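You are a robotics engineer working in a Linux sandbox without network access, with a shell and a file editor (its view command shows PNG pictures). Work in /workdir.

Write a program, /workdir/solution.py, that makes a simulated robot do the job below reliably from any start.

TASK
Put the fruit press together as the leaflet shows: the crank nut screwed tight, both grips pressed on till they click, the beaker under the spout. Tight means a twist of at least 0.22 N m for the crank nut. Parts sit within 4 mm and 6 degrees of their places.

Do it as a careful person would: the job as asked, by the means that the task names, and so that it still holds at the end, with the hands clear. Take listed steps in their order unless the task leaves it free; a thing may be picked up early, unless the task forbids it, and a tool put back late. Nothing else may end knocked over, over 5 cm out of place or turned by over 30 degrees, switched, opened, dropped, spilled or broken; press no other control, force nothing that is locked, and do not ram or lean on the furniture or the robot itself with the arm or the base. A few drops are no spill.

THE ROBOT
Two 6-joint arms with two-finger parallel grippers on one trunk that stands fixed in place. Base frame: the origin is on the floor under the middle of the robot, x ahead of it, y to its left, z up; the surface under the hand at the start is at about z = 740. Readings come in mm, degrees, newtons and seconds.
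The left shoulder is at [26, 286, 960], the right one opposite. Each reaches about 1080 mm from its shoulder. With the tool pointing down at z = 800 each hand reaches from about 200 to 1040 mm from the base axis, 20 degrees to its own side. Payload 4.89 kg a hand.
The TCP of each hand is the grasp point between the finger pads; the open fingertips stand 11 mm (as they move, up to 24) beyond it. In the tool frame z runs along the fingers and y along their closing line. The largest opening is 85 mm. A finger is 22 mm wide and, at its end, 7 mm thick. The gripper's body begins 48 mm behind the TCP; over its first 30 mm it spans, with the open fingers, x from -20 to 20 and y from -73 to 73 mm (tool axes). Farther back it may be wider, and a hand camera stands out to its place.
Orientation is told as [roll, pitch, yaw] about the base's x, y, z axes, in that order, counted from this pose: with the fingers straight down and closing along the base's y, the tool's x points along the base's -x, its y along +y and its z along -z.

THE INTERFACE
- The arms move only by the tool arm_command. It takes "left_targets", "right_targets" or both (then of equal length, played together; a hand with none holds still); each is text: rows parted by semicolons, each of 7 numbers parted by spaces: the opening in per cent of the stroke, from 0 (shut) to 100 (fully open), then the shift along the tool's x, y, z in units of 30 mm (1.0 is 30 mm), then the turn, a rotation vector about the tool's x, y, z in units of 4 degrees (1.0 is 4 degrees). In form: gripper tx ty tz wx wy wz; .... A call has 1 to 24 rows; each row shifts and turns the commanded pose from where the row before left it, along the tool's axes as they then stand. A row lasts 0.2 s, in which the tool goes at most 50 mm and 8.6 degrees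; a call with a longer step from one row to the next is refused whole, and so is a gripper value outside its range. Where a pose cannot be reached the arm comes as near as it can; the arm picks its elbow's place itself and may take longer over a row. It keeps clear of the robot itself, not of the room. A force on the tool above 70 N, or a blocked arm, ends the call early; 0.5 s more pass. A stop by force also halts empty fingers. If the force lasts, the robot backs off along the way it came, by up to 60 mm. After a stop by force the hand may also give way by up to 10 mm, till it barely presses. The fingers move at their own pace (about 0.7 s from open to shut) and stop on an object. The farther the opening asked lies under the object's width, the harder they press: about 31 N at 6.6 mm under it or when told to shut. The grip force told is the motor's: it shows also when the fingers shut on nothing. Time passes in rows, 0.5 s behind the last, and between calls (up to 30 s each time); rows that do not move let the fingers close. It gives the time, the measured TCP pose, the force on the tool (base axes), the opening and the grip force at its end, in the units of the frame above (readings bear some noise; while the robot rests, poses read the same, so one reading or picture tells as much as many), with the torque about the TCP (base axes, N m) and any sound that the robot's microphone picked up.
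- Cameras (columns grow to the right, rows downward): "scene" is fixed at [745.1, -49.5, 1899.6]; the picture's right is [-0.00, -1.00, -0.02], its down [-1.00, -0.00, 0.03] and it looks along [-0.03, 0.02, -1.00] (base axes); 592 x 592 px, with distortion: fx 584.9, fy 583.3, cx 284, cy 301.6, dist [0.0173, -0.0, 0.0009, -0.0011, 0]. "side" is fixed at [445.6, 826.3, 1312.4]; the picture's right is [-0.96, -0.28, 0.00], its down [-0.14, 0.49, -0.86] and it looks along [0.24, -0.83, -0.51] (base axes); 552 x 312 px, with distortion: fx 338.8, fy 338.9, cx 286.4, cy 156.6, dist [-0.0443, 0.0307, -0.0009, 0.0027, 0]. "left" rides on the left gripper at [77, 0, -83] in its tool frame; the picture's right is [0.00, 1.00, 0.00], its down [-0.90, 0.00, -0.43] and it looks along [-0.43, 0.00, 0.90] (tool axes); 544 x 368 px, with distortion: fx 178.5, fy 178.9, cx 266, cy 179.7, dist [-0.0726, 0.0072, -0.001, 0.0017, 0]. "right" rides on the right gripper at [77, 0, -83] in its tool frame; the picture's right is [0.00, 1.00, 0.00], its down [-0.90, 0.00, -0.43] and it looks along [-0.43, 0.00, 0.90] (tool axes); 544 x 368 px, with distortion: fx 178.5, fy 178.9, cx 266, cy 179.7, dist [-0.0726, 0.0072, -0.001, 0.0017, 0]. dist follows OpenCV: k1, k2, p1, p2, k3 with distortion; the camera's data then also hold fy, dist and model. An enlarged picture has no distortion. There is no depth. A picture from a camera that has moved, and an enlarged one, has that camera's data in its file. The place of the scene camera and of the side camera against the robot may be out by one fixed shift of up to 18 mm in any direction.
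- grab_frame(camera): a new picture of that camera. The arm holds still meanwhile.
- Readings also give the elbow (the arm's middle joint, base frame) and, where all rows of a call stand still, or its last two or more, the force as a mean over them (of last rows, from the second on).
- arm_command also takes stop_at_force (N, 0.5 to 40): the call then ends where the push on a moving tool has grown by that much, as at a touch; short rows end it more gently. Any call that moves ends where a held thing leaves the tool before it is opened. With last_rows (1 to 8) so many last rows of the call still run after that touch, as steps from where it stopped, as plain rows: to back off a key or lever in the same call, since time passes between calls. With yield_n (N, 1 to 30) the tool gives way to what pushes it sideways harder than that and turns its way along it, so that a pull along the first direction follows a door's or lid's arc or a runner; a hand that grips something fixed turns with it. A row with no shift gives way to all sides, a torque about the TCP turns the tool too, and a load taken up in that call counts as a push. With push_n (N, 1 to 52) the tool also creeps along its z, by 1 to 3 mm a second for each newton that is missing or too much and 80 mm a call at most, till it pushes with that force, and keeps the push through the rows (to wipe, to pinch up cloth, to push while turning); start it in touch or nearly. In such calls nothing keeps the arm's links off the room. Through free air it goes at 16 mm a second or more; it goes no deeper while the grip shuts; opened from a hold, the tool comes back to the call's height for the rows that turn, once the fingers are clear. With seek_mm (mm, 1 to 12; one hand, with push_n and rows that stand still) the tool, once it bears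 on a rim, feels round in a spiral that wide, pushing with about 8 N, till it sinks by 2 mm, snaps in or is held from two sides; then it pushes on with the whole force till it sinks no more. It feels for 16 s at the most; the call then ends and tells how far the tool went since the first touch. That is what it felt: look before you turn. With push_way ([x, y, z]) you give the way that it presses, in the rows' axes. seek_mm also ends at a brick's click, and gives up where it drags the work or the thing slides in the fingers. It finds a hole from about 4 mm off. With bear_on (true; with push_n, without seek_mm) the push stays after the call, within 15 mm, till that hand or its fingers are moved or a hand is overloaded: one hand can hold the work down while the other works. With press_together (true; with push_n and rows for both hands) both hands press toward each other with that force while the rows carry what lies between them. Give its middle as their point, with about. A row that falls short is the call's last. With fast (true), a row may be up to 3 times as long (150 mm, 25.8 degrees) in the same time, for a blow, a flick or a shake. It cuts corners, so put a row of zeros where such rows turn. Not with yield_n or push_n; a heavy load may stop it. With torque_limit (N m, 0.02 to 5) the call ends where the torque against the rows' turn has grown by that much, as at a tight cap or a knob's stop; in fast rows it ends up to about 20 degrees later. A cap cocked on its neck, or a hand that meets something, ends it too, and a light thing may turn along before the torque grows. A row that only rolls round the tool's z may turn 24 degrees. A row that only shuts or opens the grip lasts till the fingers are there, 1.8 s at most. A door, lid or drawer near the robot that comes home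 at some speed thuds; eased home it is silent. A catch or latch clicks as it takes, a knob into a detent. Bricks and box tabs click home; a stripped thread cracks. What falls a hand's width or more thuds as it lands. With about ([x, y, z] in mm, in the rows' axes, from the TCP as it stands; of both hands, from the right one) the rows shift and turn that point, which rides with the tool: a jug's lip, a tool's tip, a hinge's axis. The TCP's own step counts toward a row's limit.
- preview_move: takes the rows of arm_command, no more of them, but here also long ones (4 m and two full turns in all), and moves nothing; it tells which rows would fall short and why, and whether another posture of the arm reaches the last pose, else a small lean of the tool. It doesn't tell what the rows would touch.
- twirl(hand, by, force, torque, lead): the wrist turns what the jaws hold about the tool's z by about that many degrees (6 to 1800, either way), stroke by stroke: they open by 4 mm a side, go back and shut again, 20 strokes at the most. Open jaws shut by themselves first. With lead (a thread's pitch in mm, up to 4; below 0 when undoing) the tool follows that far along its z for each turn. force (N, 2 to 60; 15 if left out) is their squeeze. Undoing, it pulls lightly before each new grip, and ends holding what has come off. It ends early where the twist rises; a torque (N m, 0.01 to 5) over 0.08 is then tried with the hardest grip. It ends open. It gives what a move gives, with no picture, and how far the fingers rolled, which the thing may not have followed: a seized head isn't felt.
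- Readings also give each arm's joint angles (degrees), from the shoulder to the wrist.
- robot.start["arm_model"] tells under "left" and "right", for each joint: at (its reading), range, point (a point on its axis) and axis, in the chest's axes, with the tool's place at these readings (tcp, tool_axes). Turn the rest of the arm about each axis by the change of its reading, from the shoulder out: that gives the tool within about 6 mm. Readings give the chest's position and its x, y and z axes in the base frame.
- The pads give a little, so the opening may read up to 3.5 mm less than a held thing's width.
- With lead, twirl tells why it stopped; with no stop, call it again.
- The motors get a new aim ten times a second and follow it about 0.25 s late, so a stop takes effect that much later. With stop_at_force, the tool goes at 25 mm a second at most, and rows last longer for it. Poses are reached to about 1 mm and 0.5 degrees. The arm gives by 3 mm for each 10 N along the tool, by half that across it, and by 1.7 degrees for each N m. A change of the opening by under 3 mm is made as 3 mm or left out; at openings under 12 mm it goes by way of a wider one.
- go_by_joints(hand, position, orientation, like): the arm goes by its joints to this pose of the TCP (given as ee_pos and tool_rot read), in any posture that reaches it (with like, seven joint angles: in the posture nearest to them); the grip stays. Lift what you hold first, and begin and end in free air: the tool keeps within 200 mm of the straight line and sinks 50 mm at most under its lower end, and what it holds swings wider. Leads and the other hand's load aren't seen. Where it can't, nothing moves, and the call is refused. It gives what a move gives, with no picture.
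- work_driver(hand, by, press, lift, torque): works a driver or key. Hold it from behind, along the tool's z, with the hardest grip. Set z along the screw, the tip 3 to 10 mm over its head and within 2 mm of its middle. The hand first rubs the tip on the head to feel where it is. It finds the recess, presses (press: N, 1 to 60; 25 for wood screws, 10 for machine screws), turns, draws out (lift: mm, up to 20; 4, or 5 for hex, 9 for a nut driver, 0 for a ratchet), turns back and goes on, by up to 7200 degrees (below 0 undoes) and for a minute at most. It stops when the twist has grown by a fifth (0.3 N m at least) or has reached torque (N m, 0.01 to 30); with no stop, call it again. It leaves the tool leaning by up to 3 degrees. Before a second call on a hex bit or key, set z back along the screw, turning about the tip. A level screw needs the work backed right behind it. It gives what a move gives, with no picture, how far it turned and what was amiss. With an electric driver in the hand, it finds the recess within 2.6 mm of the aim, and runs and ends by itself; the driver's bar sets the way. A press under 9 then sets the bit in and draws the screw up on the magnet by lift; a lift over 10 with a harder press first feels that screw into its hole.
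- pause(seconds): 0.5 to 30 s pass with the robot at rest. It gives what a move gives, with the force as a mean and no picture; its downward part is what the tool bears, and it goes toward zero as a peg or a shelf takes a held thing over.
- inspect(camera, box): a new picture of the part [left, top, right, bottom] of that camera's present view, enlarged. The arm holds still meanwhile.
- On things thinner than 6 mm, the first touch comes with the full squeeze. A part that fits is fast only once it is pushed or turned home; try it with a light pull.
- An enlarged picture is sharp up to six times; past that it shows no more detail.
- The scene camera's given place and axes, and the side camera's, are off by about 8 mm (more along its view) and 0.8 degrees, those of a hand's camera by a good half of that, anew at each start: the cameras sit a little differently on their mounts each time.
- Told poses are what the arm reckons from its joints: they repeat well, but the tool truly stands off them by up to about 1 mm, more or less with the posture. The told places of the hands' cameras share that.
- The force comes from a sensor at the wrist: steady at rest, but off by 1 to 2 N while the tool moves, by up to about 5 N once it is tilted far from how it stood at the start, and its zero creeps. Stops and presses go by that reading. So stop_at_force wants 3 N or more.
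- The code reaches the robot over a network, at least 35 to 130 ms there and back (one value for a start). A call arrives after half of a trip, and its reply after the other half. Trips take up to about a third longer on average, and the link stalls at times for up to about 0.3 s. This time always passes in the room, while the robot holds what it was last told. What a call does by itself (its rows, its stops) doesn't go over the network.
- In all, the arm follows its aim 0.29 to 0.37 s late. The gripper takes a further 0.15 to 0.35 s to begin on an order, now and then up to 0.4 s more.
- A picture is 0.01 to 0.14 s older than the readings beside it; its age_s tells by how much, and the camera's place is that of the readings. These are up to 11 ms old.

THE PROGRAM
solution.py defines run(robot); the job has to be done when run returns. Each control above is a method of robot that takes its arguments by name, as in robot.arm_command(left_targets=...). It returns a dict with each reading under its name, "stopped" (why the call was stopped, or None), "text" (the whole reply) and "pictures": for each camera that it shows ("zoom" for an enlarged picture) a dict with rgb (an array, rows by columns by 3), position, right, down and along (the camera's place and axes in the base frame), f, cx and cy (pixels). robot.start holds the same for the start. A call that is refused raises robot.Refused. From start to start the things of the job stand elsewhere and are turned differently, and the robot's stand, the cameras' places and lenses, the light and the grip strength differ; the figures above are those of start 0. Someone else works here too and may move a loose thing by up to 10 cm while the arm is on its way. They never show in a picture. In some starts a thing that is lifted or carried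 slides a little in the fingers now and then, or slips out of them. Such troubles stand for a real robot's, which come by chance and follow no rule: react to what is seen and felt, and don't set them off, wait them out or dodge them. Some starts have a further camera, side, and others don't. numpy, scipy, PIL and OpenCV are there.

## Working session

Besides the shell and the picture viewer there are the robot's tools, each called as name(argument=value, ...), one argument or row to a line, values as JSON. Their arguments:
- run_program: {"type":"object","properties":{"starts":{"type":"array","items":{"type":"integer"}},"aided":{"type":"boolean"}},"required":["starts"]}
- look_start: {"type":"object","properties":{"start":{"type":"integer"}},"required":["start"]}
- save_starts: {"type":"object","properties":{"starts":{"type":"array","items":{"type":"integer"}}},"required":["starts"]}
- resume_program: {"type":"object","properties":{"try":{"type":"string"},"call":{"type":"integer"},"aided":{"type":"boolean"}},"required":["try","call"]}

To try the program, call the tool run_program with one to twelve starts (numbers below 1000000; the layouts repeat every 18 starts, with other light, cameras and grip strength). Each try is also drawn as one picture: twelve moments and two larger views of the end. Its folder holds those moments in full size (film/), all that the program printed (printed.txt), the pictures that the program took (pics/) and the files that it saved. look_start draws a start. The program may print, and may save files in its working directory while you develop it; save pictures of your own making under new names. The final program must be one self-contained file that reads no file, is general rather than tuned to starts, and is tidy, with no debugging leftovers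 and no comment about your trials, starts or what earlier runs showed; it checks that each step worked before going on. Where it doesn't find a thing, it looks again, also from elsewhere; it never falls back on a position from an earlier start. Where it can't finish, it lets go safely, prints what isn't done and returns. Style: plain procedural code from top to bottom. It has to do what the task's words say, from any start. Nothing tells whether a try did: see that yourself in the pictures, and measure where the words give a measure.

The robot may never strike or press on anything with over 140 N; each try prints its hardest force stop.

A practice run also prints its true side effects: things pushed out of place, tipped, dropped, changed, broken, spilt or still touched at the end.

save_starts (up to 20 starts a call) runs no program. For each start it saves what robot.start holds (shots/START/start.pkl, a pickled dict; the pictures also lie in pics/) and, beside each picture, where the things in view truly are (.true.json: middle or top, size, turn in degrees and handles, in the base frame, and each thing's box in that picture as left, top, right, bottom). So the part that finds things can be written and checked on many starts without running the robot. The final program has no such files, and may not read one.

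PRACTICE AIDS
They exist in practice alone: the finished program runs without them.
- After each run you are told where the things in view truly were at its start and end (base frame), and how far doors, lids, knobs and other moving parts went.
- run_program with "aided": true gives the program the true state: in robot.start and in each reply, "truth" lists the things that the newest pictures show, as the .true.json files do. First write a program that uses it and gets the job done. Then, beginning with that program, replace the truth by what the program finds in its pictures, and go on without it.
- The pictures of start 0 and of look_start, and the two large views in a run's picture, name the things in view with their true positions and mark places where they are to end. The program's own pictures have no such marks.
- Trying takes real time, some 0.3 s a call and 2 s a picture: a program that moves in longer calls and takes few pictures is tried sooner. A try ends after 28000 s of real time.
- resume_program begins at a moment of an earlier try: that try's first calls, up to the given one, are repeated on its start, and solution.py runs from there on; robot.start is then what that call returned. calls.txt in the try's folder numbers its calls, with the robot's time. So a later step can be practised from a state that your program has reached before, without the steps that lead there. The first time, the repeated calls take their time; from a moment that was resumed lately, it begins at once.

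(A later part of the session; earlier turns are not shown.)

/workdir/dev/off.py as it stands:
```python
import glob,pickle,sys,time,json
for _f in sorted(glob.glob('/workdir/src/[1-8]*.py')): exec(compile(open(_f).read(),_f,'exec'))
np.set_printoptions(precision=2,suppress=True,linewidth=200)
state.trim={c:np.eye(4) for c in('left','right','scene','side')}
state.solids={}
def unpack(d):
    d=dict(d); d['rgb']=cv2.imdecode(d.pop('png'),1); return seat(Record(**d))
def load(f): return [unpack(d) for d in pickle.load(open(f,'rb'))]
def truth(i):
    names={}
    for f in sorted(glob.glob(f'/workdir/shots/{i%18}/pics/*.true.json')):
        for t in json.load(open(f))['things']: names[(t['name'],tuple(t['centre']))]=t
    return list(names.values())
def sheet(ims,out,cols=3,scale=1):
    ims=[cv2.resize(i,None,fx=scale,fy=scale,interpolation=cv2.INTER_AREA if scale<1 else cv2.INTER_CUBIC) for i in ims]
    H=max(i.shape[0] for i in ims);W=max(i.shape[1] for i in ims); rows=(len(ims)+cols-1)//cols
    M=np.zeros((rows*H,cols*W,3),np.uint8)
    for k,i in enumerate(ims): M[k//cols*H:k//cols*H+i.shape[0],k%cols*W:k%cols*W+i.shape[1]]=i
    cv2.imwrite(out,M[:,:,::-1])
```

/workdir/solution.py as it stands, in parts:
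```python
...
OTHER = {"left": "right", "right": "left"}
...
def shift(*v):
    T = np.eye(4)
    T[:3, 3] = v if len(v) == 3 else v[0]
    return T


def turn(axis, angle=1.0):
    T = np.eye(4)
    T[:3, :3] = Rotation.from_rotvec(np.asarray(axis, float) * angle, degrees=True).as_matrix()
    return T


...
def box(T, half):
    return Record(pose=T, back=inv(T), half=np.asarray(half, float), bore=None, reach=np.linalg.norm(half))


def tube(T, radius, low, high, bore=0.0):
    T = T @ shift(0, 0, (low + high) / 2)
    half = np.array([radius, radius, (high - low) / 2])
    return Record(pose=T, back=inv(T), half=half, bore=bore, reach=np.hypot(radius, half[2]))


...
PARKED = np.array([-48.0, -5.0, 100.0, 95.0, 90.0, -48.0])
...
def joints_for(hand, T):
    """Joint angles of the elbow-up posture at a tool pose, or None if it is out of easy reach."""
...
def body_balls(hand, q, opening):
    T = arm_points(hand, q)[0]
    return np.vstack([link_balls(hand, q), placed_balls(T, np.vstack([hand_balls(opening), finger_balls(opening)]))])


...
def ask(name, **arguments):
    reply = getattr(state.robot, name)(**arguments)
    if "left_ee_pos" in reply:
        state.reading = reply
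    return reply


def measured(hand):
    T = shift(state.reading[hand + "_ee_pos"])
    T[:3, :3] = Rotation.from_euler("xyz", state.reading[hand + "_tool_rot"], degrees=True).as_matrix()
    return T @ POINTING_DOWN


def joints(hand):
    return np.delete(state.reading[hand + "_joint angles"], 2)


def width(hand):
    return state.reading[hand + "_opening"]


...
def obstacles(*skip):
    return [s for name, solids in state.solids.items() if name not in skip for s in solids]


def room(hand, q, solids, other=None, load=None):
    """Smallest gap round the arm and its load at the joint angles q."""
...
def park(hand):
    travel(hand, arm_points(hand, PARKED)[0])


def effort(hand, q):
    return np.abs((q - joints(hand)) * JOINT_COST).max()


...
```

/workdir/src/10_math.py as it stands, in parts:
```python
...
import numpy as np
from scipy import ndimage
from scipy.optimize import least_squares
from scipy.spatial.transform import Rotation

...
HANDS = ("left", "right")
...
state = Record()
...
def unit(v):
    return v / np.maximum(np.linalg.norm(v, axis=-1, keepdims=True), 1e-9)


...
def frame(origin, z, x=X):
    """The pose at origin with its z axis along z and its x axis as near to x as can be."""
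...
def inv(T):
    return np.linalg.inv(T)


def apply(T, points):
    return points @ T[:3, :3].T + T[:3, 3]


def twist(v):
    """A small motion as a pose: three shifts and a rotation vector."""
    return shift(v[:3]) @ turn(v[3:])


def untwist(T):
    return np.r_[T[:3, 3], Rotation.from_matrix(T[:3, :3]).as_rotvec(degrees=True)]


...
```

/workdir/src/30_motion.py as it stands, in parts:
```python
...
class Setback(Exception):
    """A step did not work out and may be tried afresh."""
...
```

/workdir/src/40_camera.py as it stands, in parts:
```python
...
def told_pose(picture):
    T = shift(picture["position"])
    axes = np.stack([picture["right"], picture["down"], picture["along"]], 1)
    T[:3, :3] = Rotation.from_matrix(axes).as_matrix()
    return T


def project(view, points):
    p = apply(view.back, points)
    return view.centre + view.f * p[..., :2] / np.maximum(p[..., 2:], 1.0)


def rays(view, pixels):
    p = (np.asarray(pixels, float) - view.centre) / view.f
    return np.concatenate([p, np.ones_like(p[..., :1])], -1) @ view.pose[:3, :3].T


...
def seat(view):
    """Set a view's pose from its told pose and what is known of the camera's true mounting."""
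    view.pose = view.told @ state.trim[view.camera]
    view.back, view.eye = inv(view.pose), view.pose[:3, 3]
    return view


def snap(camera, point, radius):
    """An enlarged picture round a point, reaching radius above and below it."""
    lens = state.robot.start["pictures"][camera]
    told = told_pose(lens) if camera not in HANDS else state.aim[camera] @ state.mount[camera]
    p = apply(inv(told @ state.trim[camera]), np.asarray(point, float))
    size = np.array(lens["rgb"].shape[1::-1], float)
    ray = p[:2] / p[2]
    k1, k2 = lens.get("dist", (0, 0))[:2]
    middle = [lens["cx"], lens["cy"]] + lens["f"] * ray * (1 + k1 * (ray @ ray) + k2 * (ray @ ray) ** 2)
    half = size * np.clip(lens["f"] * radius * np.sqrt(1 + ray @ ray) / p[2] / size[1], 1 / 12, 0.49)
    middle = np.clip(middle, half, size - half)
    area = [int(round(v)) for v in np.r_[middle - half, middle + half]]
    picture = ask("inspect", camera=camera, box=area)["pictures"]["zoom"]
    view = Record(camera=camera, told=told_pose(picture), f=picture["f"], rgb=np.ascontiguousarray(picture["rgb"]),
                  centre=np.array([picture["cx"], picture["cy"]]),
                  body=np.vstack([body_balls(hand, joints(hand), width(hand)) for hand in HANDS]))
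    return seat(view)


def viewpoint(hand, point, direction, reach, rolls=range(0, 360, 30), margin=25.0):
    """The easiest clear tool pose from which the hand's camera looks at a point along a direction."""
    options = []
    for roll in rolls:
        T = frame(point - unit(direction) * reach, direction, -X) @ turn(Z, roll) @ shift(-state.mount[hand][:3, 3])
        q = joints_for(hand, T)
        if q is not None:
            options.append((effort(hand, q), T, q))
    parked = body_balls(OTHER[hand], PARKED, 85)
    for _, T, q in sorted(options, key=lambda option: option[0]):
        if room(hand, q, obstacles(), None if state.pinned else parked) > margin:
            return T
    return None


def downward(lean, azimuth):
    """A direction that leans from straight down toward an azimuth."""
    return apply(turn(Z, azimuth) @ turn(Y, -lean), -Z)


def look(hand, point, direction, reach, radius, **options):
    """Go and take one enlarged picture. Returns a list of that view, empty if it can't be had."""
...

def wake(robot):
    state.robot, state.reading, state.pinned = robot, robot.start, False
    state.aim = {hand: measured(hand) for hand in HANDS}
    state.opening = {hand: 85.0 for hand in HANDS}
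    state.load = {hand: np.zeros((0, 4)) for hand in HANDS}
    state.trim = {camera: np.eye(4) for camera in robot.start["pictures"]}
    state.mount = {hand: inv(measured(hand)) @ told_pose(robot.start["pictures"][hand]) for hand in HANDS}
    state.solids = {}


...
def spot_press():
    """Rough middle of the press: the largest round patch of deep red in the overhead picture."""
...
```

View /workdir/tmp/a.png

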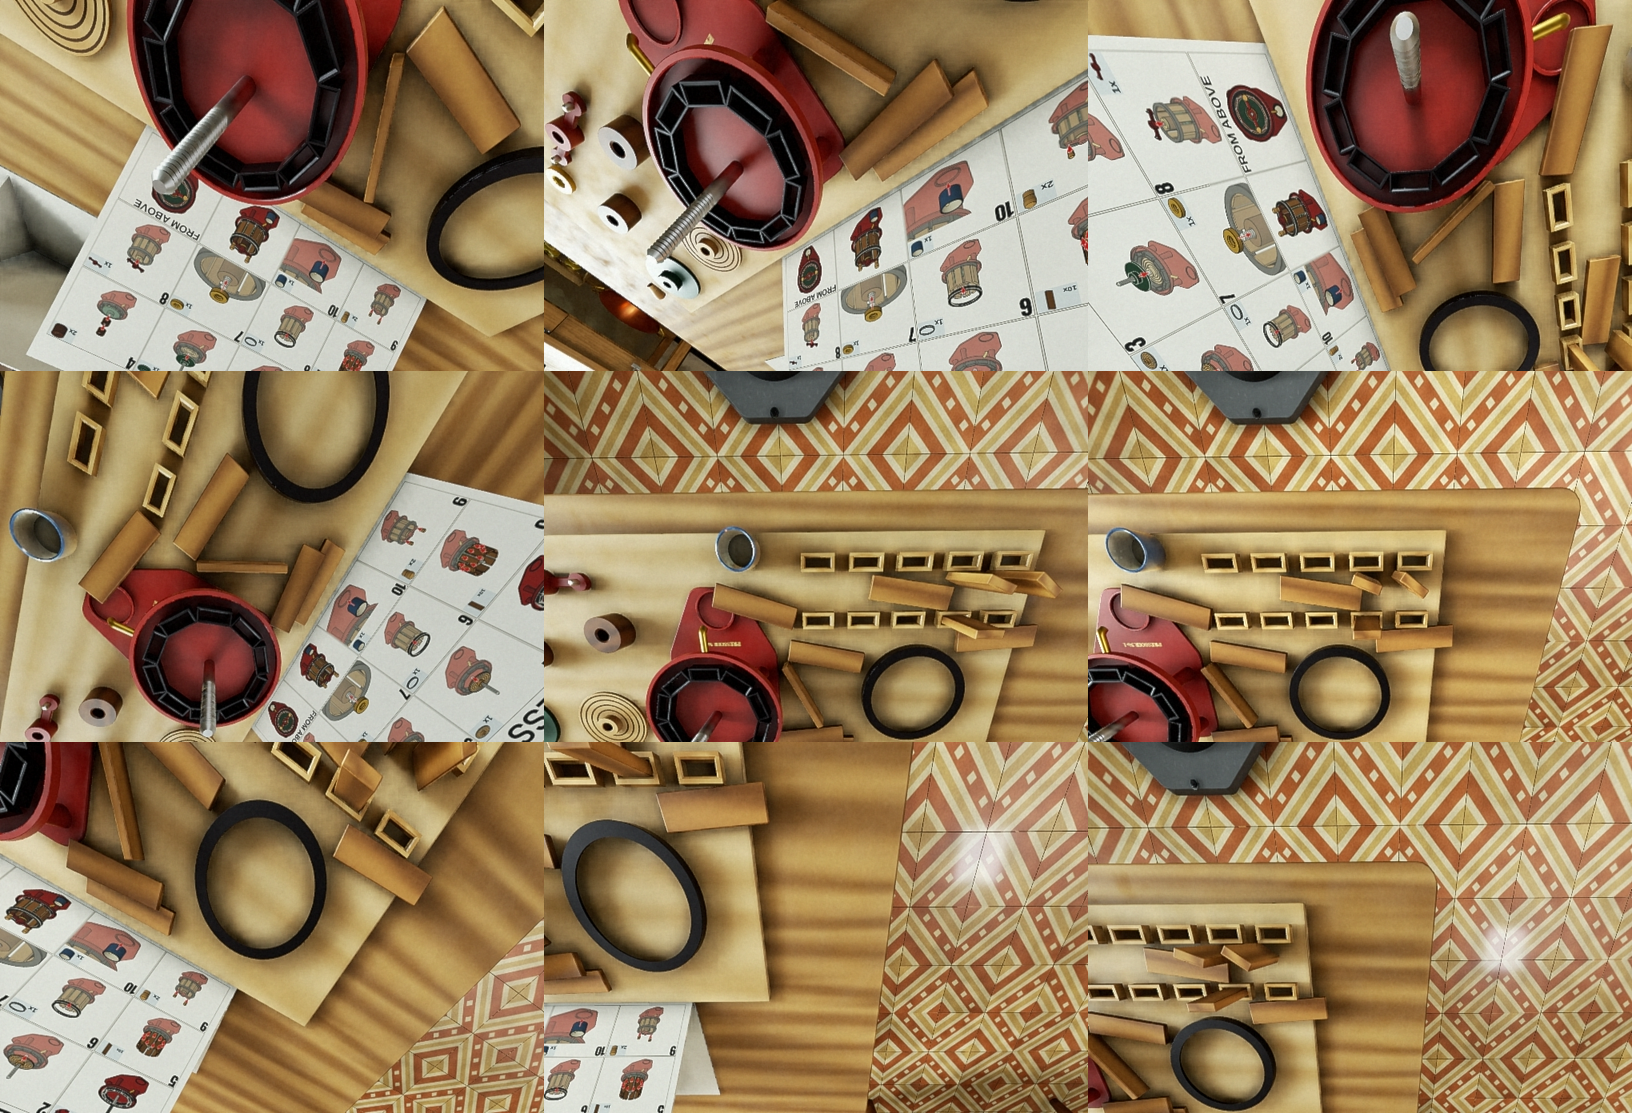

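```bash
cd /workdir; cat > src/45_calibrate.py <<'EOF'

# ---------------------------------------------------------------- true mounting of the cameras

def meeting_points(eyes, directions, track):
    """For each track, the point nearest to all of its rays."""
    d = unit(directions)
    across = np.eye(3) - d[:, :, None] * d[:, None, :]
    A, b = np.zeros((track.max() + 1, 3, 3)) + 1e-9 * np.eye(3), np.zeros((track.max() + 1, 3, 1))
    np.add.at(A, track, across)
    np.add.at(b, track, across @ eyes[:, :, None])
    return np.linalg.solve(A, b)[:, :, 0]


def feature_tracks(views):
    """Sightings of spots that show in three views or more: view number, pixel and spot number of each."""
    sift, matcher = cv2.SIFT_create(1000, contrastThreshold=0.02, enable_precise_upscale=True), cv2.BFMatcher()
    found = [sift.detectAndCompute(cv2.cvtColor(view.rgb, cv2.COLOR_RGB2GRAY), None) for view in views]
    seen_in = np.concatenate([np.full(len(keys), i) for i, (keys, _) in enumerate(found)])
    pixels = np.array([key.pt for keys, _ in found for key in keys])
    first, links = np.searchsorted(seen_in, range(len(views))), []
    for i, j in itertools.combinations(range(len(views)), 2):
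        if min(len(found[i][0]), len(found[j][0])) < 10:
            continue
        matches = matcher.knnMatch(found[i][1], found[j][1], k=2)
        good = np.array([(first[i] + m.queryIdx, first[j] + m.trainIdx) for m, n in matches if m.distance < 0.7 * n.distance])
        if len(good) < 8:
            continue
        normal = unit(np.cross(rays(views[i], pixels[good[:, 0]]), rays(views[j], pixels[good[:, 1]])))
        miss = normal @ (views[j].eye - views[i].eye)
        links += list(good[(np.abs(miss) < 40) & (np.abs(miss - np.median(miss)) < 6)])
    if not links:
        raise Setback("the cameras see nothing in common")
    graph = sparse.coo_matrix((np.ones(len(links)), np.transpose(links)), shape=(len(pixels),) * 2)
    track = sparse.csgraph.connected_components(graph, directed=False)[1]
    count = np.bincount(track)
    views_count = np.bincount(np.unique(np.c_[track, seen_in], axis=0)[:, 0])
    keep = ((count >= 3) & (count == views_count))[track]
    return seen_in[keep], pixels[keep], np.unique(track[keep], return_inverse=True)[1]


def calibrate(views):
    """Bundle adjustment: find how each camera really sits, such that the rays to the same spots meet."""
    seen_in, pixels, track = feature_tracks(views)
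    cameras = sorted({view.camera for view in views})
    owner = np.array([cameras.index(view.camera) for view in views])
    doubt = [[3] * 3 + [0.4] * 3 if camera in HANDS else [12] * 3 + [1] * 3 for camera in cameras]
    doubt = np.ravel(doubt + [[0.3] * 3 + [0.04] * 3 if view.camera in HANDS else [0.01] * 6 for view in views])
    f = np.array([view.f for view in views])[seen_in, None]
    sight = np.c_[(pixels - np.array([view.centre for view in views])[seen_in]) / f, np.ones(len(f))]
    values, trust = np.zeros(len(doubt)), np.ones(len(f))
    for tolerance in (8, 4, 2, 1, 1, 0.7, 0.7, 0.7):
        parts = values.reshape(-1, 6)
        poses = np.array([view.told @ twist(parts[k] + own) for view, k, own in zip(views, owner, parts[len(cameras):])])[seen_in]
        R, eyes = poses[:, :3, :3], poses[:, :3, 3]
        spots = meeting_points(eyes, np.einsum("nij,nj->ni", R, sight), track)
        p = np.einsum("nji,nj->ni", R, spots[track] - eyes)
        depth = np.maximum(p[:, 2:], 50)
        miss = f * (p[:, :2] / depth - sight[:, :2])
        worst = np.zeros(len(spots))
        np.maximum.at(worst, track, np.linalg.norm(miss, axis=1))
        trust = (np.abs(spots[track, 2] - 860) < 190) / (1 + (worst[track] / tolerance / 2) ** 2) / tolerance
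        lens = np.concatenate([np.broadcast_to(np.eye(2), (len(p), 2, 2)), -(p[:, :2] / depth)[:, :, None]], 2) * (f / depth * trust[:, None])[:, :, None]
        by_view = np.concatenate([-lens, np.radians(np.cross(lens, p[:, None]))], 2)
        J = np.zeros((len(p), 2, len(parts), 6))
        J[np.arange(len(p)), :, owner[seen_in]] = J[np.arange(len(p)), :, len(cameras) + seen_in] = by_view
        J, by_spot = J.reshape(len(p), 2, -1), lens @ R.transpose(0, 2, 1)
        spot_block, mixed = np.zeros((len(spots), 3, 3)) + 1e-6 * np.eye(3), np.zeros((len(spots), 3, len(values)))
        np.add.at(spot_block, track, by_spot.transpose(0, 2, 1) @ by_spot)
        np.add.at(mixed, track, by_spot.transpose(0, 2, 1) @ J)
        J = (J - by_spot @ np.linalg.solve(spot_block, mixed)[track]).reshape(-1, len(values))
        normal = J.T @ J + np.diag(doubt**-2.0)
        values -= np.linalg.solve(normal, J.T @ (miss * trust[:, None]).ravel() + values / doubt**2)
    for camera, v in zip(cameras, values.reshape(-1, 6)):
        state.trim[camera] = twist(v)
    for view in views:
        seat(view)
    spread = np.sqrt(np.diag(np.linalg.inv(normal))).reshape(-1, 6)
    state.debug = values.reshape(-1, 6)[len(cameras):], spread[:len(cameras)], np.median(np.abs(miss)), len(spots)
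    return max(spread[cameras.index(hand), :3].max() for hand in HANDS if hand in cameras)

EOF
sed -i 's/from scipy import ndimage/from scipy import ndimage, sparse/' src/10_math.py
cat > dev/t_cal.py <<'EOF'
exec(open('/workdir/dev/off.py').read())
for d in sys.argv[1:]:
    V={k:load(f'{d}/{k}.pkl') for k in('scene','cal_left','cal_right','sur_left','sur_right')}
    for name,vs in [('LR',V['cal_left']+V['cal_right']),('hand',sum(list(V.values())[1:],[])),('all',sum(V.values(),[]))]:
        for c in state.trim: state.trim[c]=np.eye(4)
        for v in vs: seat(v)
        t=time.time(); r=calibrate(vs); print(d[-7:],name,np.round(r,2),round(time.time()-t,1),*[untwist(state.trim[c]) for c in('left','right','scene')])
        print('     own',state.debug[0].std(0),'spread',state.debug[1][0],state.debug[2:])
EOF
python3 dev/t_cal.py runs/005_start15 runs/005_start2 runs/005_start0
```

```text
start15 LR 1.97 0.5 [-6.62 -0.47  8.47 -0.39 -0.29 -0.42] [-0.36  2.12 -7.06  0.07 -0.04  0.08] [0. 0. 0. 0. 0. 0.]
     own [0.11 0.11 0.07 0.01 0.01 0.  ] spread [0.69 1.01 1.87 0.06 0.12 0.13] (np.float64(0.1928419416418481), 308)
start15 hand 0.51 1.3 [-6.53 -0.77  9.81 -0.36 -0.35 -0.35] [-0.41  1.7  -5.69  0.08 -0.07  0.17] [0. 0. 0. 0. 0. 0.]
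     own [0.09 0.09 0.07 0.01 0.01 0.01] spread [0.43 0.48 0.42 0.06 0.06 0.04] (np.float64(0.22456333405467954), 505)
start15 all 0.48 1.7 [-6.66 -0.87  9.93 -0.36 -0.33 -0.36] [-0.52  1.64 -5.56  0.08 -0.06  0.17] [ -7.56  -1.95 -15.11  -0.41   0.06   0.47]
     own [0.09 0.09 0.07 0.01 0.01 0.01] spread [0.42 0.46 0.38 0.05 0.06 0.04] (np.float64(0.24738457821514148), 595)
_start2 LR 1.97 0.4 [ 2.66 -2.22  6.53  0.16  0.08 -0.38] [-0.91 -0.44 -7.31  0.14  0.13  0.11] [0. 0. 0. 0. 0. 0.]
     own [0.08 0.08 0.07 0.01 0.01 0.01] spread [0.53 0.98 1.89 0.06 0.1  0.14] (np.float64(0.21513860877589203), 322)
_start2 hand 0.53 1.3 [ 3.25  0.23  1.59  0.17  0.02 -0.48] [ -0.86   2.   -12.35   0.15   0.14   0.06] [0. 0. 0. 0. 0. 0.]
     own [0.08 0.09 0.07 0.01 0.01 0.01] spread [0.44 0.49 0.44 0.06 0.06 0.04] (np.float64(0.2669430548359552), 529)
_start2 all 0.51 1.9 [ 3.34  0.39  1.34  0.18  0.01 -0.47] [ -0.79   2.17 -12.62   0.15   0.14   0.06] [-3.12  7.88 11.58  0.11  0.74  0.01]
     own [0.07 0.08 0.08 0.01 0.01 0.01] spread [0.44 0.47 0.41 0.05 0.06 0.04] (np.float64(0.2680090584288837), 595)
_start0 LR 1.96 0.3 [-0.47  3.36  5.17 -0.6  -0.25  0.39] [-0.46  0.87 -2.95  0.13  0.4  -0.31] [0. 0. 0. 0. 0. 0.]
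     own [0.09 0.07 0.1  0.01 0.01 0.01] spread [0.49 1.05 1.89 0.07 0.11 0.16] (np.float64(0.19675783066395405), 202)
_start0 hand 0.55 1.4 [-0.21  4.96  2.16 -0.59 -0.3   0.38] [-0.46  2.44 -5.98  0.15  0.38 -0.3 ] [0. 0. 0. 0. 0. 0.]
     own [0.08 0.08 0.05 0.01 0.01 0.01] spread [0.39 0.46 0.47 0.05 0.05 0.04] (np.float64(0.2031590798507154), 638)
_start0 all 0.52 2.1 [-0.15  4.98  2.39 -0.57 -0.32  0.39] [-0.26  2.44 -5.74  0.16  0.35 -0.29] [ -1.46   0.56 -17.43   0.07   0.75   0.1 ]
     own [0.08 0.08 0.05 0.01 0.01 0.01] spread [0.38 0.43 0.45 0.05 0.05 0.04] (np.float64(0.24180961403651935), 777)
```

```bash
cd /workdir; sed -i 's/doubt = \[\[3\] \* 3 + \[0.4\] \* 3 if camera in HANDS else \[12\] \* 3 + \[1\] \* 3/doubt = [[5, 5, 9] + [0.5] * 3 if camera in HANDS else [15] * 3 + [1] * 3/; s/\[\[0.3\] \* 3 + \[0.04\] \* 3 if view/[[0.2] * 3 + [0.03] * 3 if view/' src/45_calibrate.py
cat > src/50_edges.py <<'EOF'

# ---------------------------------------------------------------- edges in pictures

BINS = 12
ANGLE_WEIGHT = 3.5


def robot_mask(view):
    """The part of a picture that the robot itself hides."""
    mask = np.zeros(view.rgb.shape[:2], np.uint8)
    p = apply(view.back, view.body[:, :3])
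    circle = np.stack([np.cos(np.arange(12) * np.pi / 6), np.sin(np.arange(12) * np.pi / 6)], 1)
    for ball, local in zip(view.body, p):
        if local[2] > ball[3] + 8 and np.linalg.norm(local) > ball[3] + 28:
            rim = apply(frame(ball[:3], ball[:3] - view.eye), np.c_[circle * (ball[3] + 2), np.zeros(12)])
            cv2.fillConvexPoly(mask, np.clip(project(view, rim), -5000, 5000).astype(np.int32), 1)
    return mask > 0


def study(view):
    """Find the sharp colour edges of a view to a fraction of a pixel, and index them by place and direction."""
    if hasattr(view, "tree"):
        return view
    image = cv2.GaussianBlur(view.rgb.astype(np.float32), (0, 0), 0.9)
    view.colour = cv2.GaussianBlur(image, (0, 0), 1.2)
    image = np.log(image + 14)
    grey = image.mean(2, keepdims=True)
    image = grey + 1.6 * (image - grey)
    gx, gy = (cv2.Scharr(image, -1, *order) / 32 for order in ((1, 0), (0, 1)))
    xx, xy, yy = (gx * gx).mean(2), (gx * gy).mean(2), (gy * gy).mean(2)
    strength = np.sqrt((xx + yy) / 2 + np.hypot((xx - yy) / 2, xy))
    angle = 0.5 * np.arctan2(cv2.GaussianBlur(2 * xy, (0, 0), 1.2), cv2.GaussianBlur(xx - yy, (0, 0), 1.2))
    nx, ny = np.cos(angle), np.sin(angle)
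    rows, columns = np.indices(strength.shape, np.float32)
    beside = {k: cv2.remap(strength, columns + k * nx, rows + k * ny, cv2.INTER_LINEAR, borderMode=cv2.BORDER_REPLICATE) for k in (-3, -1, 1, 3)}
    view.masked = robot_mask(view)
    peak = (strength >= beside[1]) & (strength > beside[-1]) & ~view.masked
    sharp = strength - np.minimum(beside[3], beside[-3]) / 2 - (beside[3] + beside[-3]) / 4
    weak, strong = peak & (sharp > 0.0045), peak & (sharp > 0.011)
    labels, _ = ndimage.label(weak, np.ones((3, 3)))
    kept = (np.bincount(labels[strong], minlength=labels.max() + 1) >= 3) & (np.bincount(labels.ravel()) >= 7)
    edge = weak & kept[labels]
    offset = 0.5 * (beside[1] - beside[-1])[edge] / (2 * strength - beside[1] - beside[-1])[edge]
    view.normals = np.c_[nx[edge], ny[edge]]
    view.cells = np.nonzero(edge)
    view.edges = np.c_[columns[edge], rows[edge]] + offset[:, None] * view.normals
    view.angles = angle[edge] % np.pi
    view.tree = cKDTree(edge_keys(view.edges, view.angles))
    view.gaps = np.empty((BINS,) + edge.shape, np.uint8)
    for k in range(BINS):
        off_angle = np.abs((angle - k * np.pi / BINS + np.pi / 2) % np.pi - np.pi / 2)
        free = ~(edge & (off_angle < 1.1 * np.pi / BINS))
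        view.gaps[k] = np.minimum(8 * cv2.distanceTransform(free.astype(np.uint8), cv2.DIST_L2, 3), 255)
    return view


def edge_keys(pixels, angles):
    return np.c_[pixels, ANGLE_WEIGHT * np.cos(2 * angles), ANGLE_WEIGHT * np.sin(2 * angles)]

EOF
sed -i 's/^from scipy.spatial.transform/from scipy.spatial import cKDTree\nfrom scipy.spatial.transform/' src/10_math.py
cat >> dev/off.py <<'EOF'
def old(f):
    z=pickle.load(open(f,'rb'))
    return seat(Record(camera=z['cam'],told=told_pose(z),f=z['f'],centre=np.array([z['cx'],z['cy']]),rgb=np.ascontiguousarray(z['rgb']),body=np.zeros((0,4))))
def dataset(d):
    V={k:load(f'{d}/{k}.pkl') for k in('scene','cal_left','cal_right','sur_left','sur_right')}
    for c in state.trim: state.trim[c]=np.eye(4)
    vs=sum(V.values(),[])
    for v in vs: seat(v)
    calibrate(vs); return V
def edge_img(v):
    im=(study(v).rgb*0.8).astype(np.uint8); im[v.masked]//=2; im[v.masked,2]+=60; im[v.cells]=(0,255,255); return im
EOF
cat > dev/t_edge.py <<'EOF'
exec(open('/workdir/dev/off.py').read())
V=dataset('runs/005_start15'); U=dataset('runs/005_start2')
t=time.time()
vs=[V['sur_left'][1],V['sur_left'][2],V['sur_right'][2],U['sur_left'][1],U['sur_right'][2],V['cal_left'][3]]
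sheet([edge_img(v) for v in vs],'tmp/a.png',2,1.5); print(time.time()-t,[len(v.edges) for v in vs])
EOF
python3 dev/t_edge.py
```

```text
0.5396618843078613 [19093, 21755, 18687, 21632, 24016, 20350]
```

View /workdir/tmp/a.png

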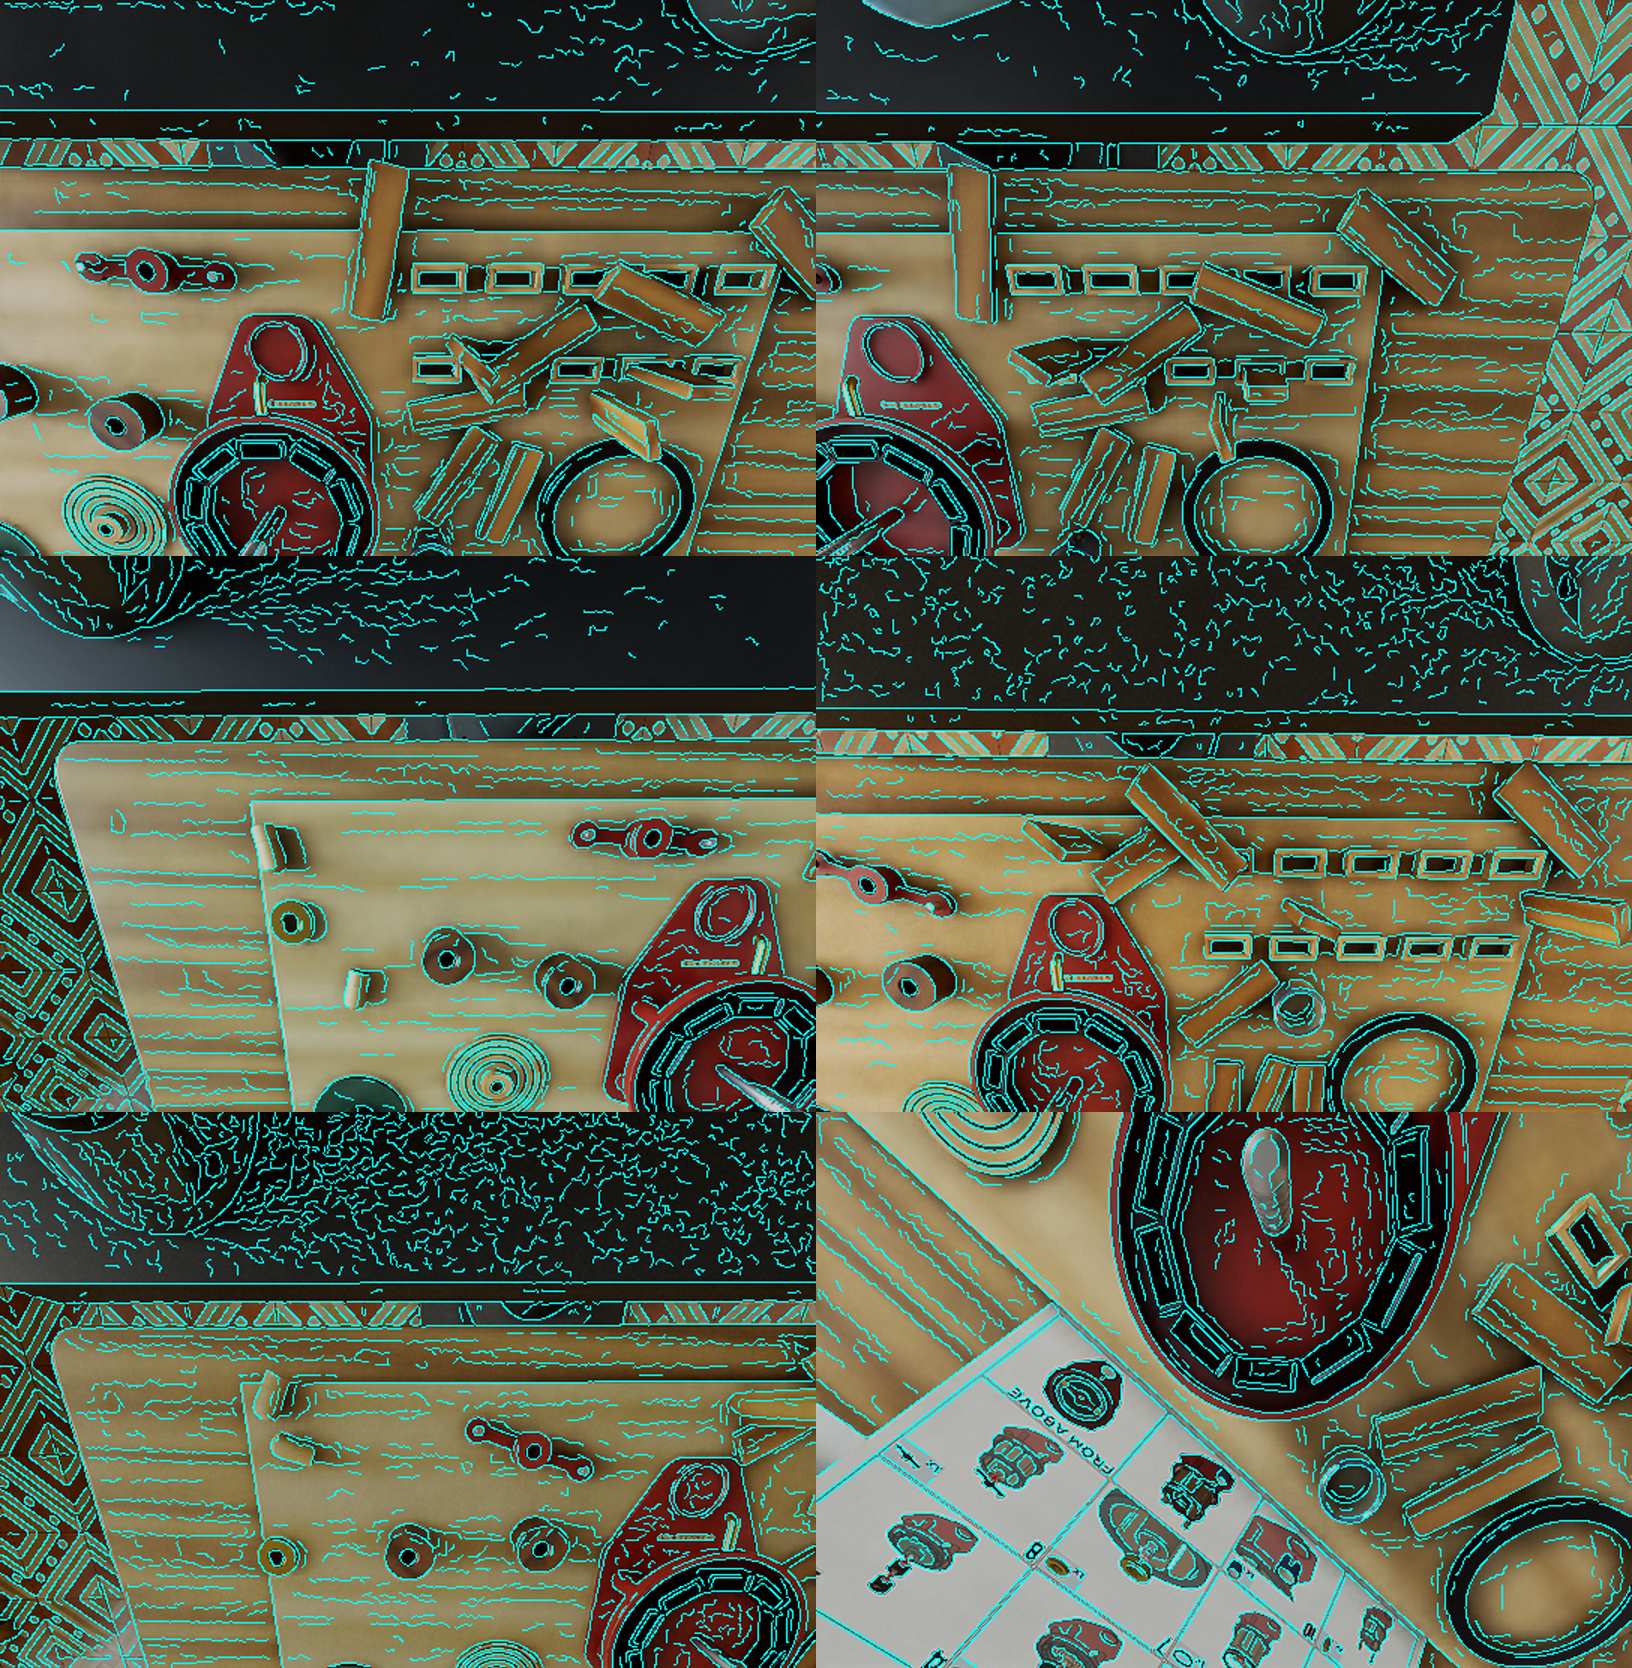

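```bash
cd /workdir; python3 - <<'EOF'
s=open('src/40_camera.py').read()
a=s.index('def snap('); b=s.index('def downward')
s=s[:a]+'''def snap(camera, point, radius):
    """An enlarged picture round a point, reaching about radius above and below it."""
    lens = state.robot.start["pictures"][camera]
    told = told_pose(lens) if camera not in HANDS else state.aim[camera] @ state.mount[camera]
    p = apply(inv(told @ state.trim[camera]), np.asarray(point, float))
    size = np.array(lens["rgb"].shape[1::-1], float)
    half = size / size[1] * max(radius / p[2], size[1] / 12 / lens["f"])
    corners = p[:2] / p[2] + half * [[-1, -1], [1, -1], [-1, 1], [1, 1]]
    k1, k2 = lens.get("dist", (0, 0))[:2]
    square = (corners**2).sum(1, keepdims=True)
    corners = np.clip([lens["cx"], lens["cy"]] + lens["f"] * corners * (1 + k1 * square + k2 * square**2), 0, size)
    area = corners[[0, 2], 0].max(), corners[:2, 1].max(), corners[[1, 3], 0].min(), corners[2:, 1].min()
    if min(area[2] - area[0], area[3] - area[1]) < 20:
        raise Setback("a place is outside the camera's view")
    picture = ask("inspect", camera=camera, box=[int(round(v)) for v in area])["pictures"]["zoom"]
    view = Record(camera=camera, told=told_pose(picture), f=picture["f"], rgb=np.ascontiguousarray(picture["rgb"]),
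                  centre=np.array([picture["cx"], picture["cy"]]),
                  body=np.vstack([body_balls(hand, joints(hand), width(hand)) for hand in HANDS]))
    if camera in HANDS:
        state.mountings[camera].append(untwist(inv(state.mount[camera]) @ inv(measured(camera)) @ view.told))
    return seat(view)


def viewpoint(hand, point, direction, reach, rolls=range(-150, 181, 30), margin=25.0):
    """The easiest clear tool pose from which the hand's camera looks at a point along a direction."""
    options = []
    for roll, aside in itertools.product(rolls, (13, 3, 23)):
        T = frame(point - unit(direction) * reach, direction, -X) @ turn(Z, roll) @ turn(Y, aside) @ shift(-state.mount[hand][:3, 3])
        q = joints_for(hand, T)
        if q is not None:
            options.append((effort(hand, q) + 0.3 * abs(roll) + 2 * abs(aside - 13), T, q))
    parked = body_balls(OTHER[hand], PARKED, 85)
    for _, T, q in sorted(options, key=lambda option: option[0]):
        if room(hand, q, obstacles(), None if state.pinned else parked) > margin:
            return T
    return None


'''+s[b:]
s=s.replace('''    state.solids = {}
''','''    state.mountings = {hand: [] for hand in HANDS}
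    state.solids = {}
''')
s=s.replace('''def wake(''','''def look_around(hand, point, reach, radius, lean=19.0, count=3, start=0.0):
    """Views of a point from several sides, as far as the arm can get there."""
    views = []
    for azimuth in start + np.arange(count) * 360 / count:
        for tilt, swerve, scale in ((1, 0, 1), (1, 30, 0.85), (1, -30, 0.85), (0.5, 0, 0.85), (0.5, 0, 1.3), (0.1, 0, 0.85)):
            found = look(hand, point, downward(lean * tilt, azimuth + swerve), reach * scale, radius)
            views += found
            if found:
                break
    return views


def wake(''')
open('src/40_camera.py','w').write(s)
s=open('src/50_edges.py').read()
s=s.replace("np.log(image + 14)","np.log(image + 30)").replace("1.6 * (image - grey)","1.4 * (image - grey)")
s=s.replace("weak, strong = peak & (sharp > 0.0045), peak & (sharp > 0.011)","peak &= sharp > 0.3 * strength\n    weak, strong = peak & (sharp > 0.0045), peak & (sharp > 0.011)")
open('src/50_edges.py','w').write(s)
EOF
cat > dev/collect.py <<'EOF'

import pickle, time
def log(*a):
    with open('log.txt','a') as f: print(*a,file=f)
def keep(name, views):
    out=[]
    for v in views:
        d={k:x for k,x in vars(v).items() if k in('camera','told','f','centre','body','tool')}; d['png']=cv2.imencode('.png',v.rgb)[1]; out.append(d)
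    pickle.dump(out,open(name+'.pkl','wb'))
def run(robot):
    t0=time.time(); log('start',t0)
    wake(robot)
    state.solids['all']=[box(shift(700,0,740),[500,700,270])]
    for h in HANDS: park(h)
    c,s=spot_press(); log('press',c,s)
    state.solids['all']=[box(shift(c[0]-50,50,740),[220,600,125]),tube(shift(c),100,-80,160),box(shift(c[0]+330,100,740),[170,500,300])]
    keep('scene',[snap('scene',np.array([c[0]+dx,c[1]+dy,760]),190) for dx in(-160,20) for dy in(-420,-140,140,420)])
    for h,sg in (('left',1),('right',-1)):
        cal=[]
        P=c+[70,40,0]
        for lean,az,reach,rolls in [(38,0,300,[0,30,-30]),(35,-70*sg,420,[70*sg,40*sg]),(30,60*sg,330,[-60*sg,-30*sg]),(10,0,330,[-100*sg,-70*sg,-40*sg]),(15,0,360,[100*sg,70*sg,40*sg])]:
            v=look(h,P,downward(lean,az),reach,140,rolls=rolls); log('cal',h,lean,az,len(v),joints(h))
            cal+=v
        keep('cal_'+h,cal)
        sv=[]
        for dx,dy in ((20,130),(20,410),(-180,410),(-180,130)):
            v=look_around(h,np.array([c[0]+dx,c[1]+dy*sg,760]),380,140); log('tile',dx,dy,len(v)); sv+=v
        keep('sur_'+h,sv)
        log('mount',untwist(state.mount[h]@twist(np.mean(state.mountings[h],0))).round(2),np.std(state.mountings[h],0).round(2))
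        park(h)
    log('end',time.time(),time.time()-t0)
EOF
cat src/10* src/20* src/30* src/40* dev/collect.py > solution.py
```

```text
(no output)
```

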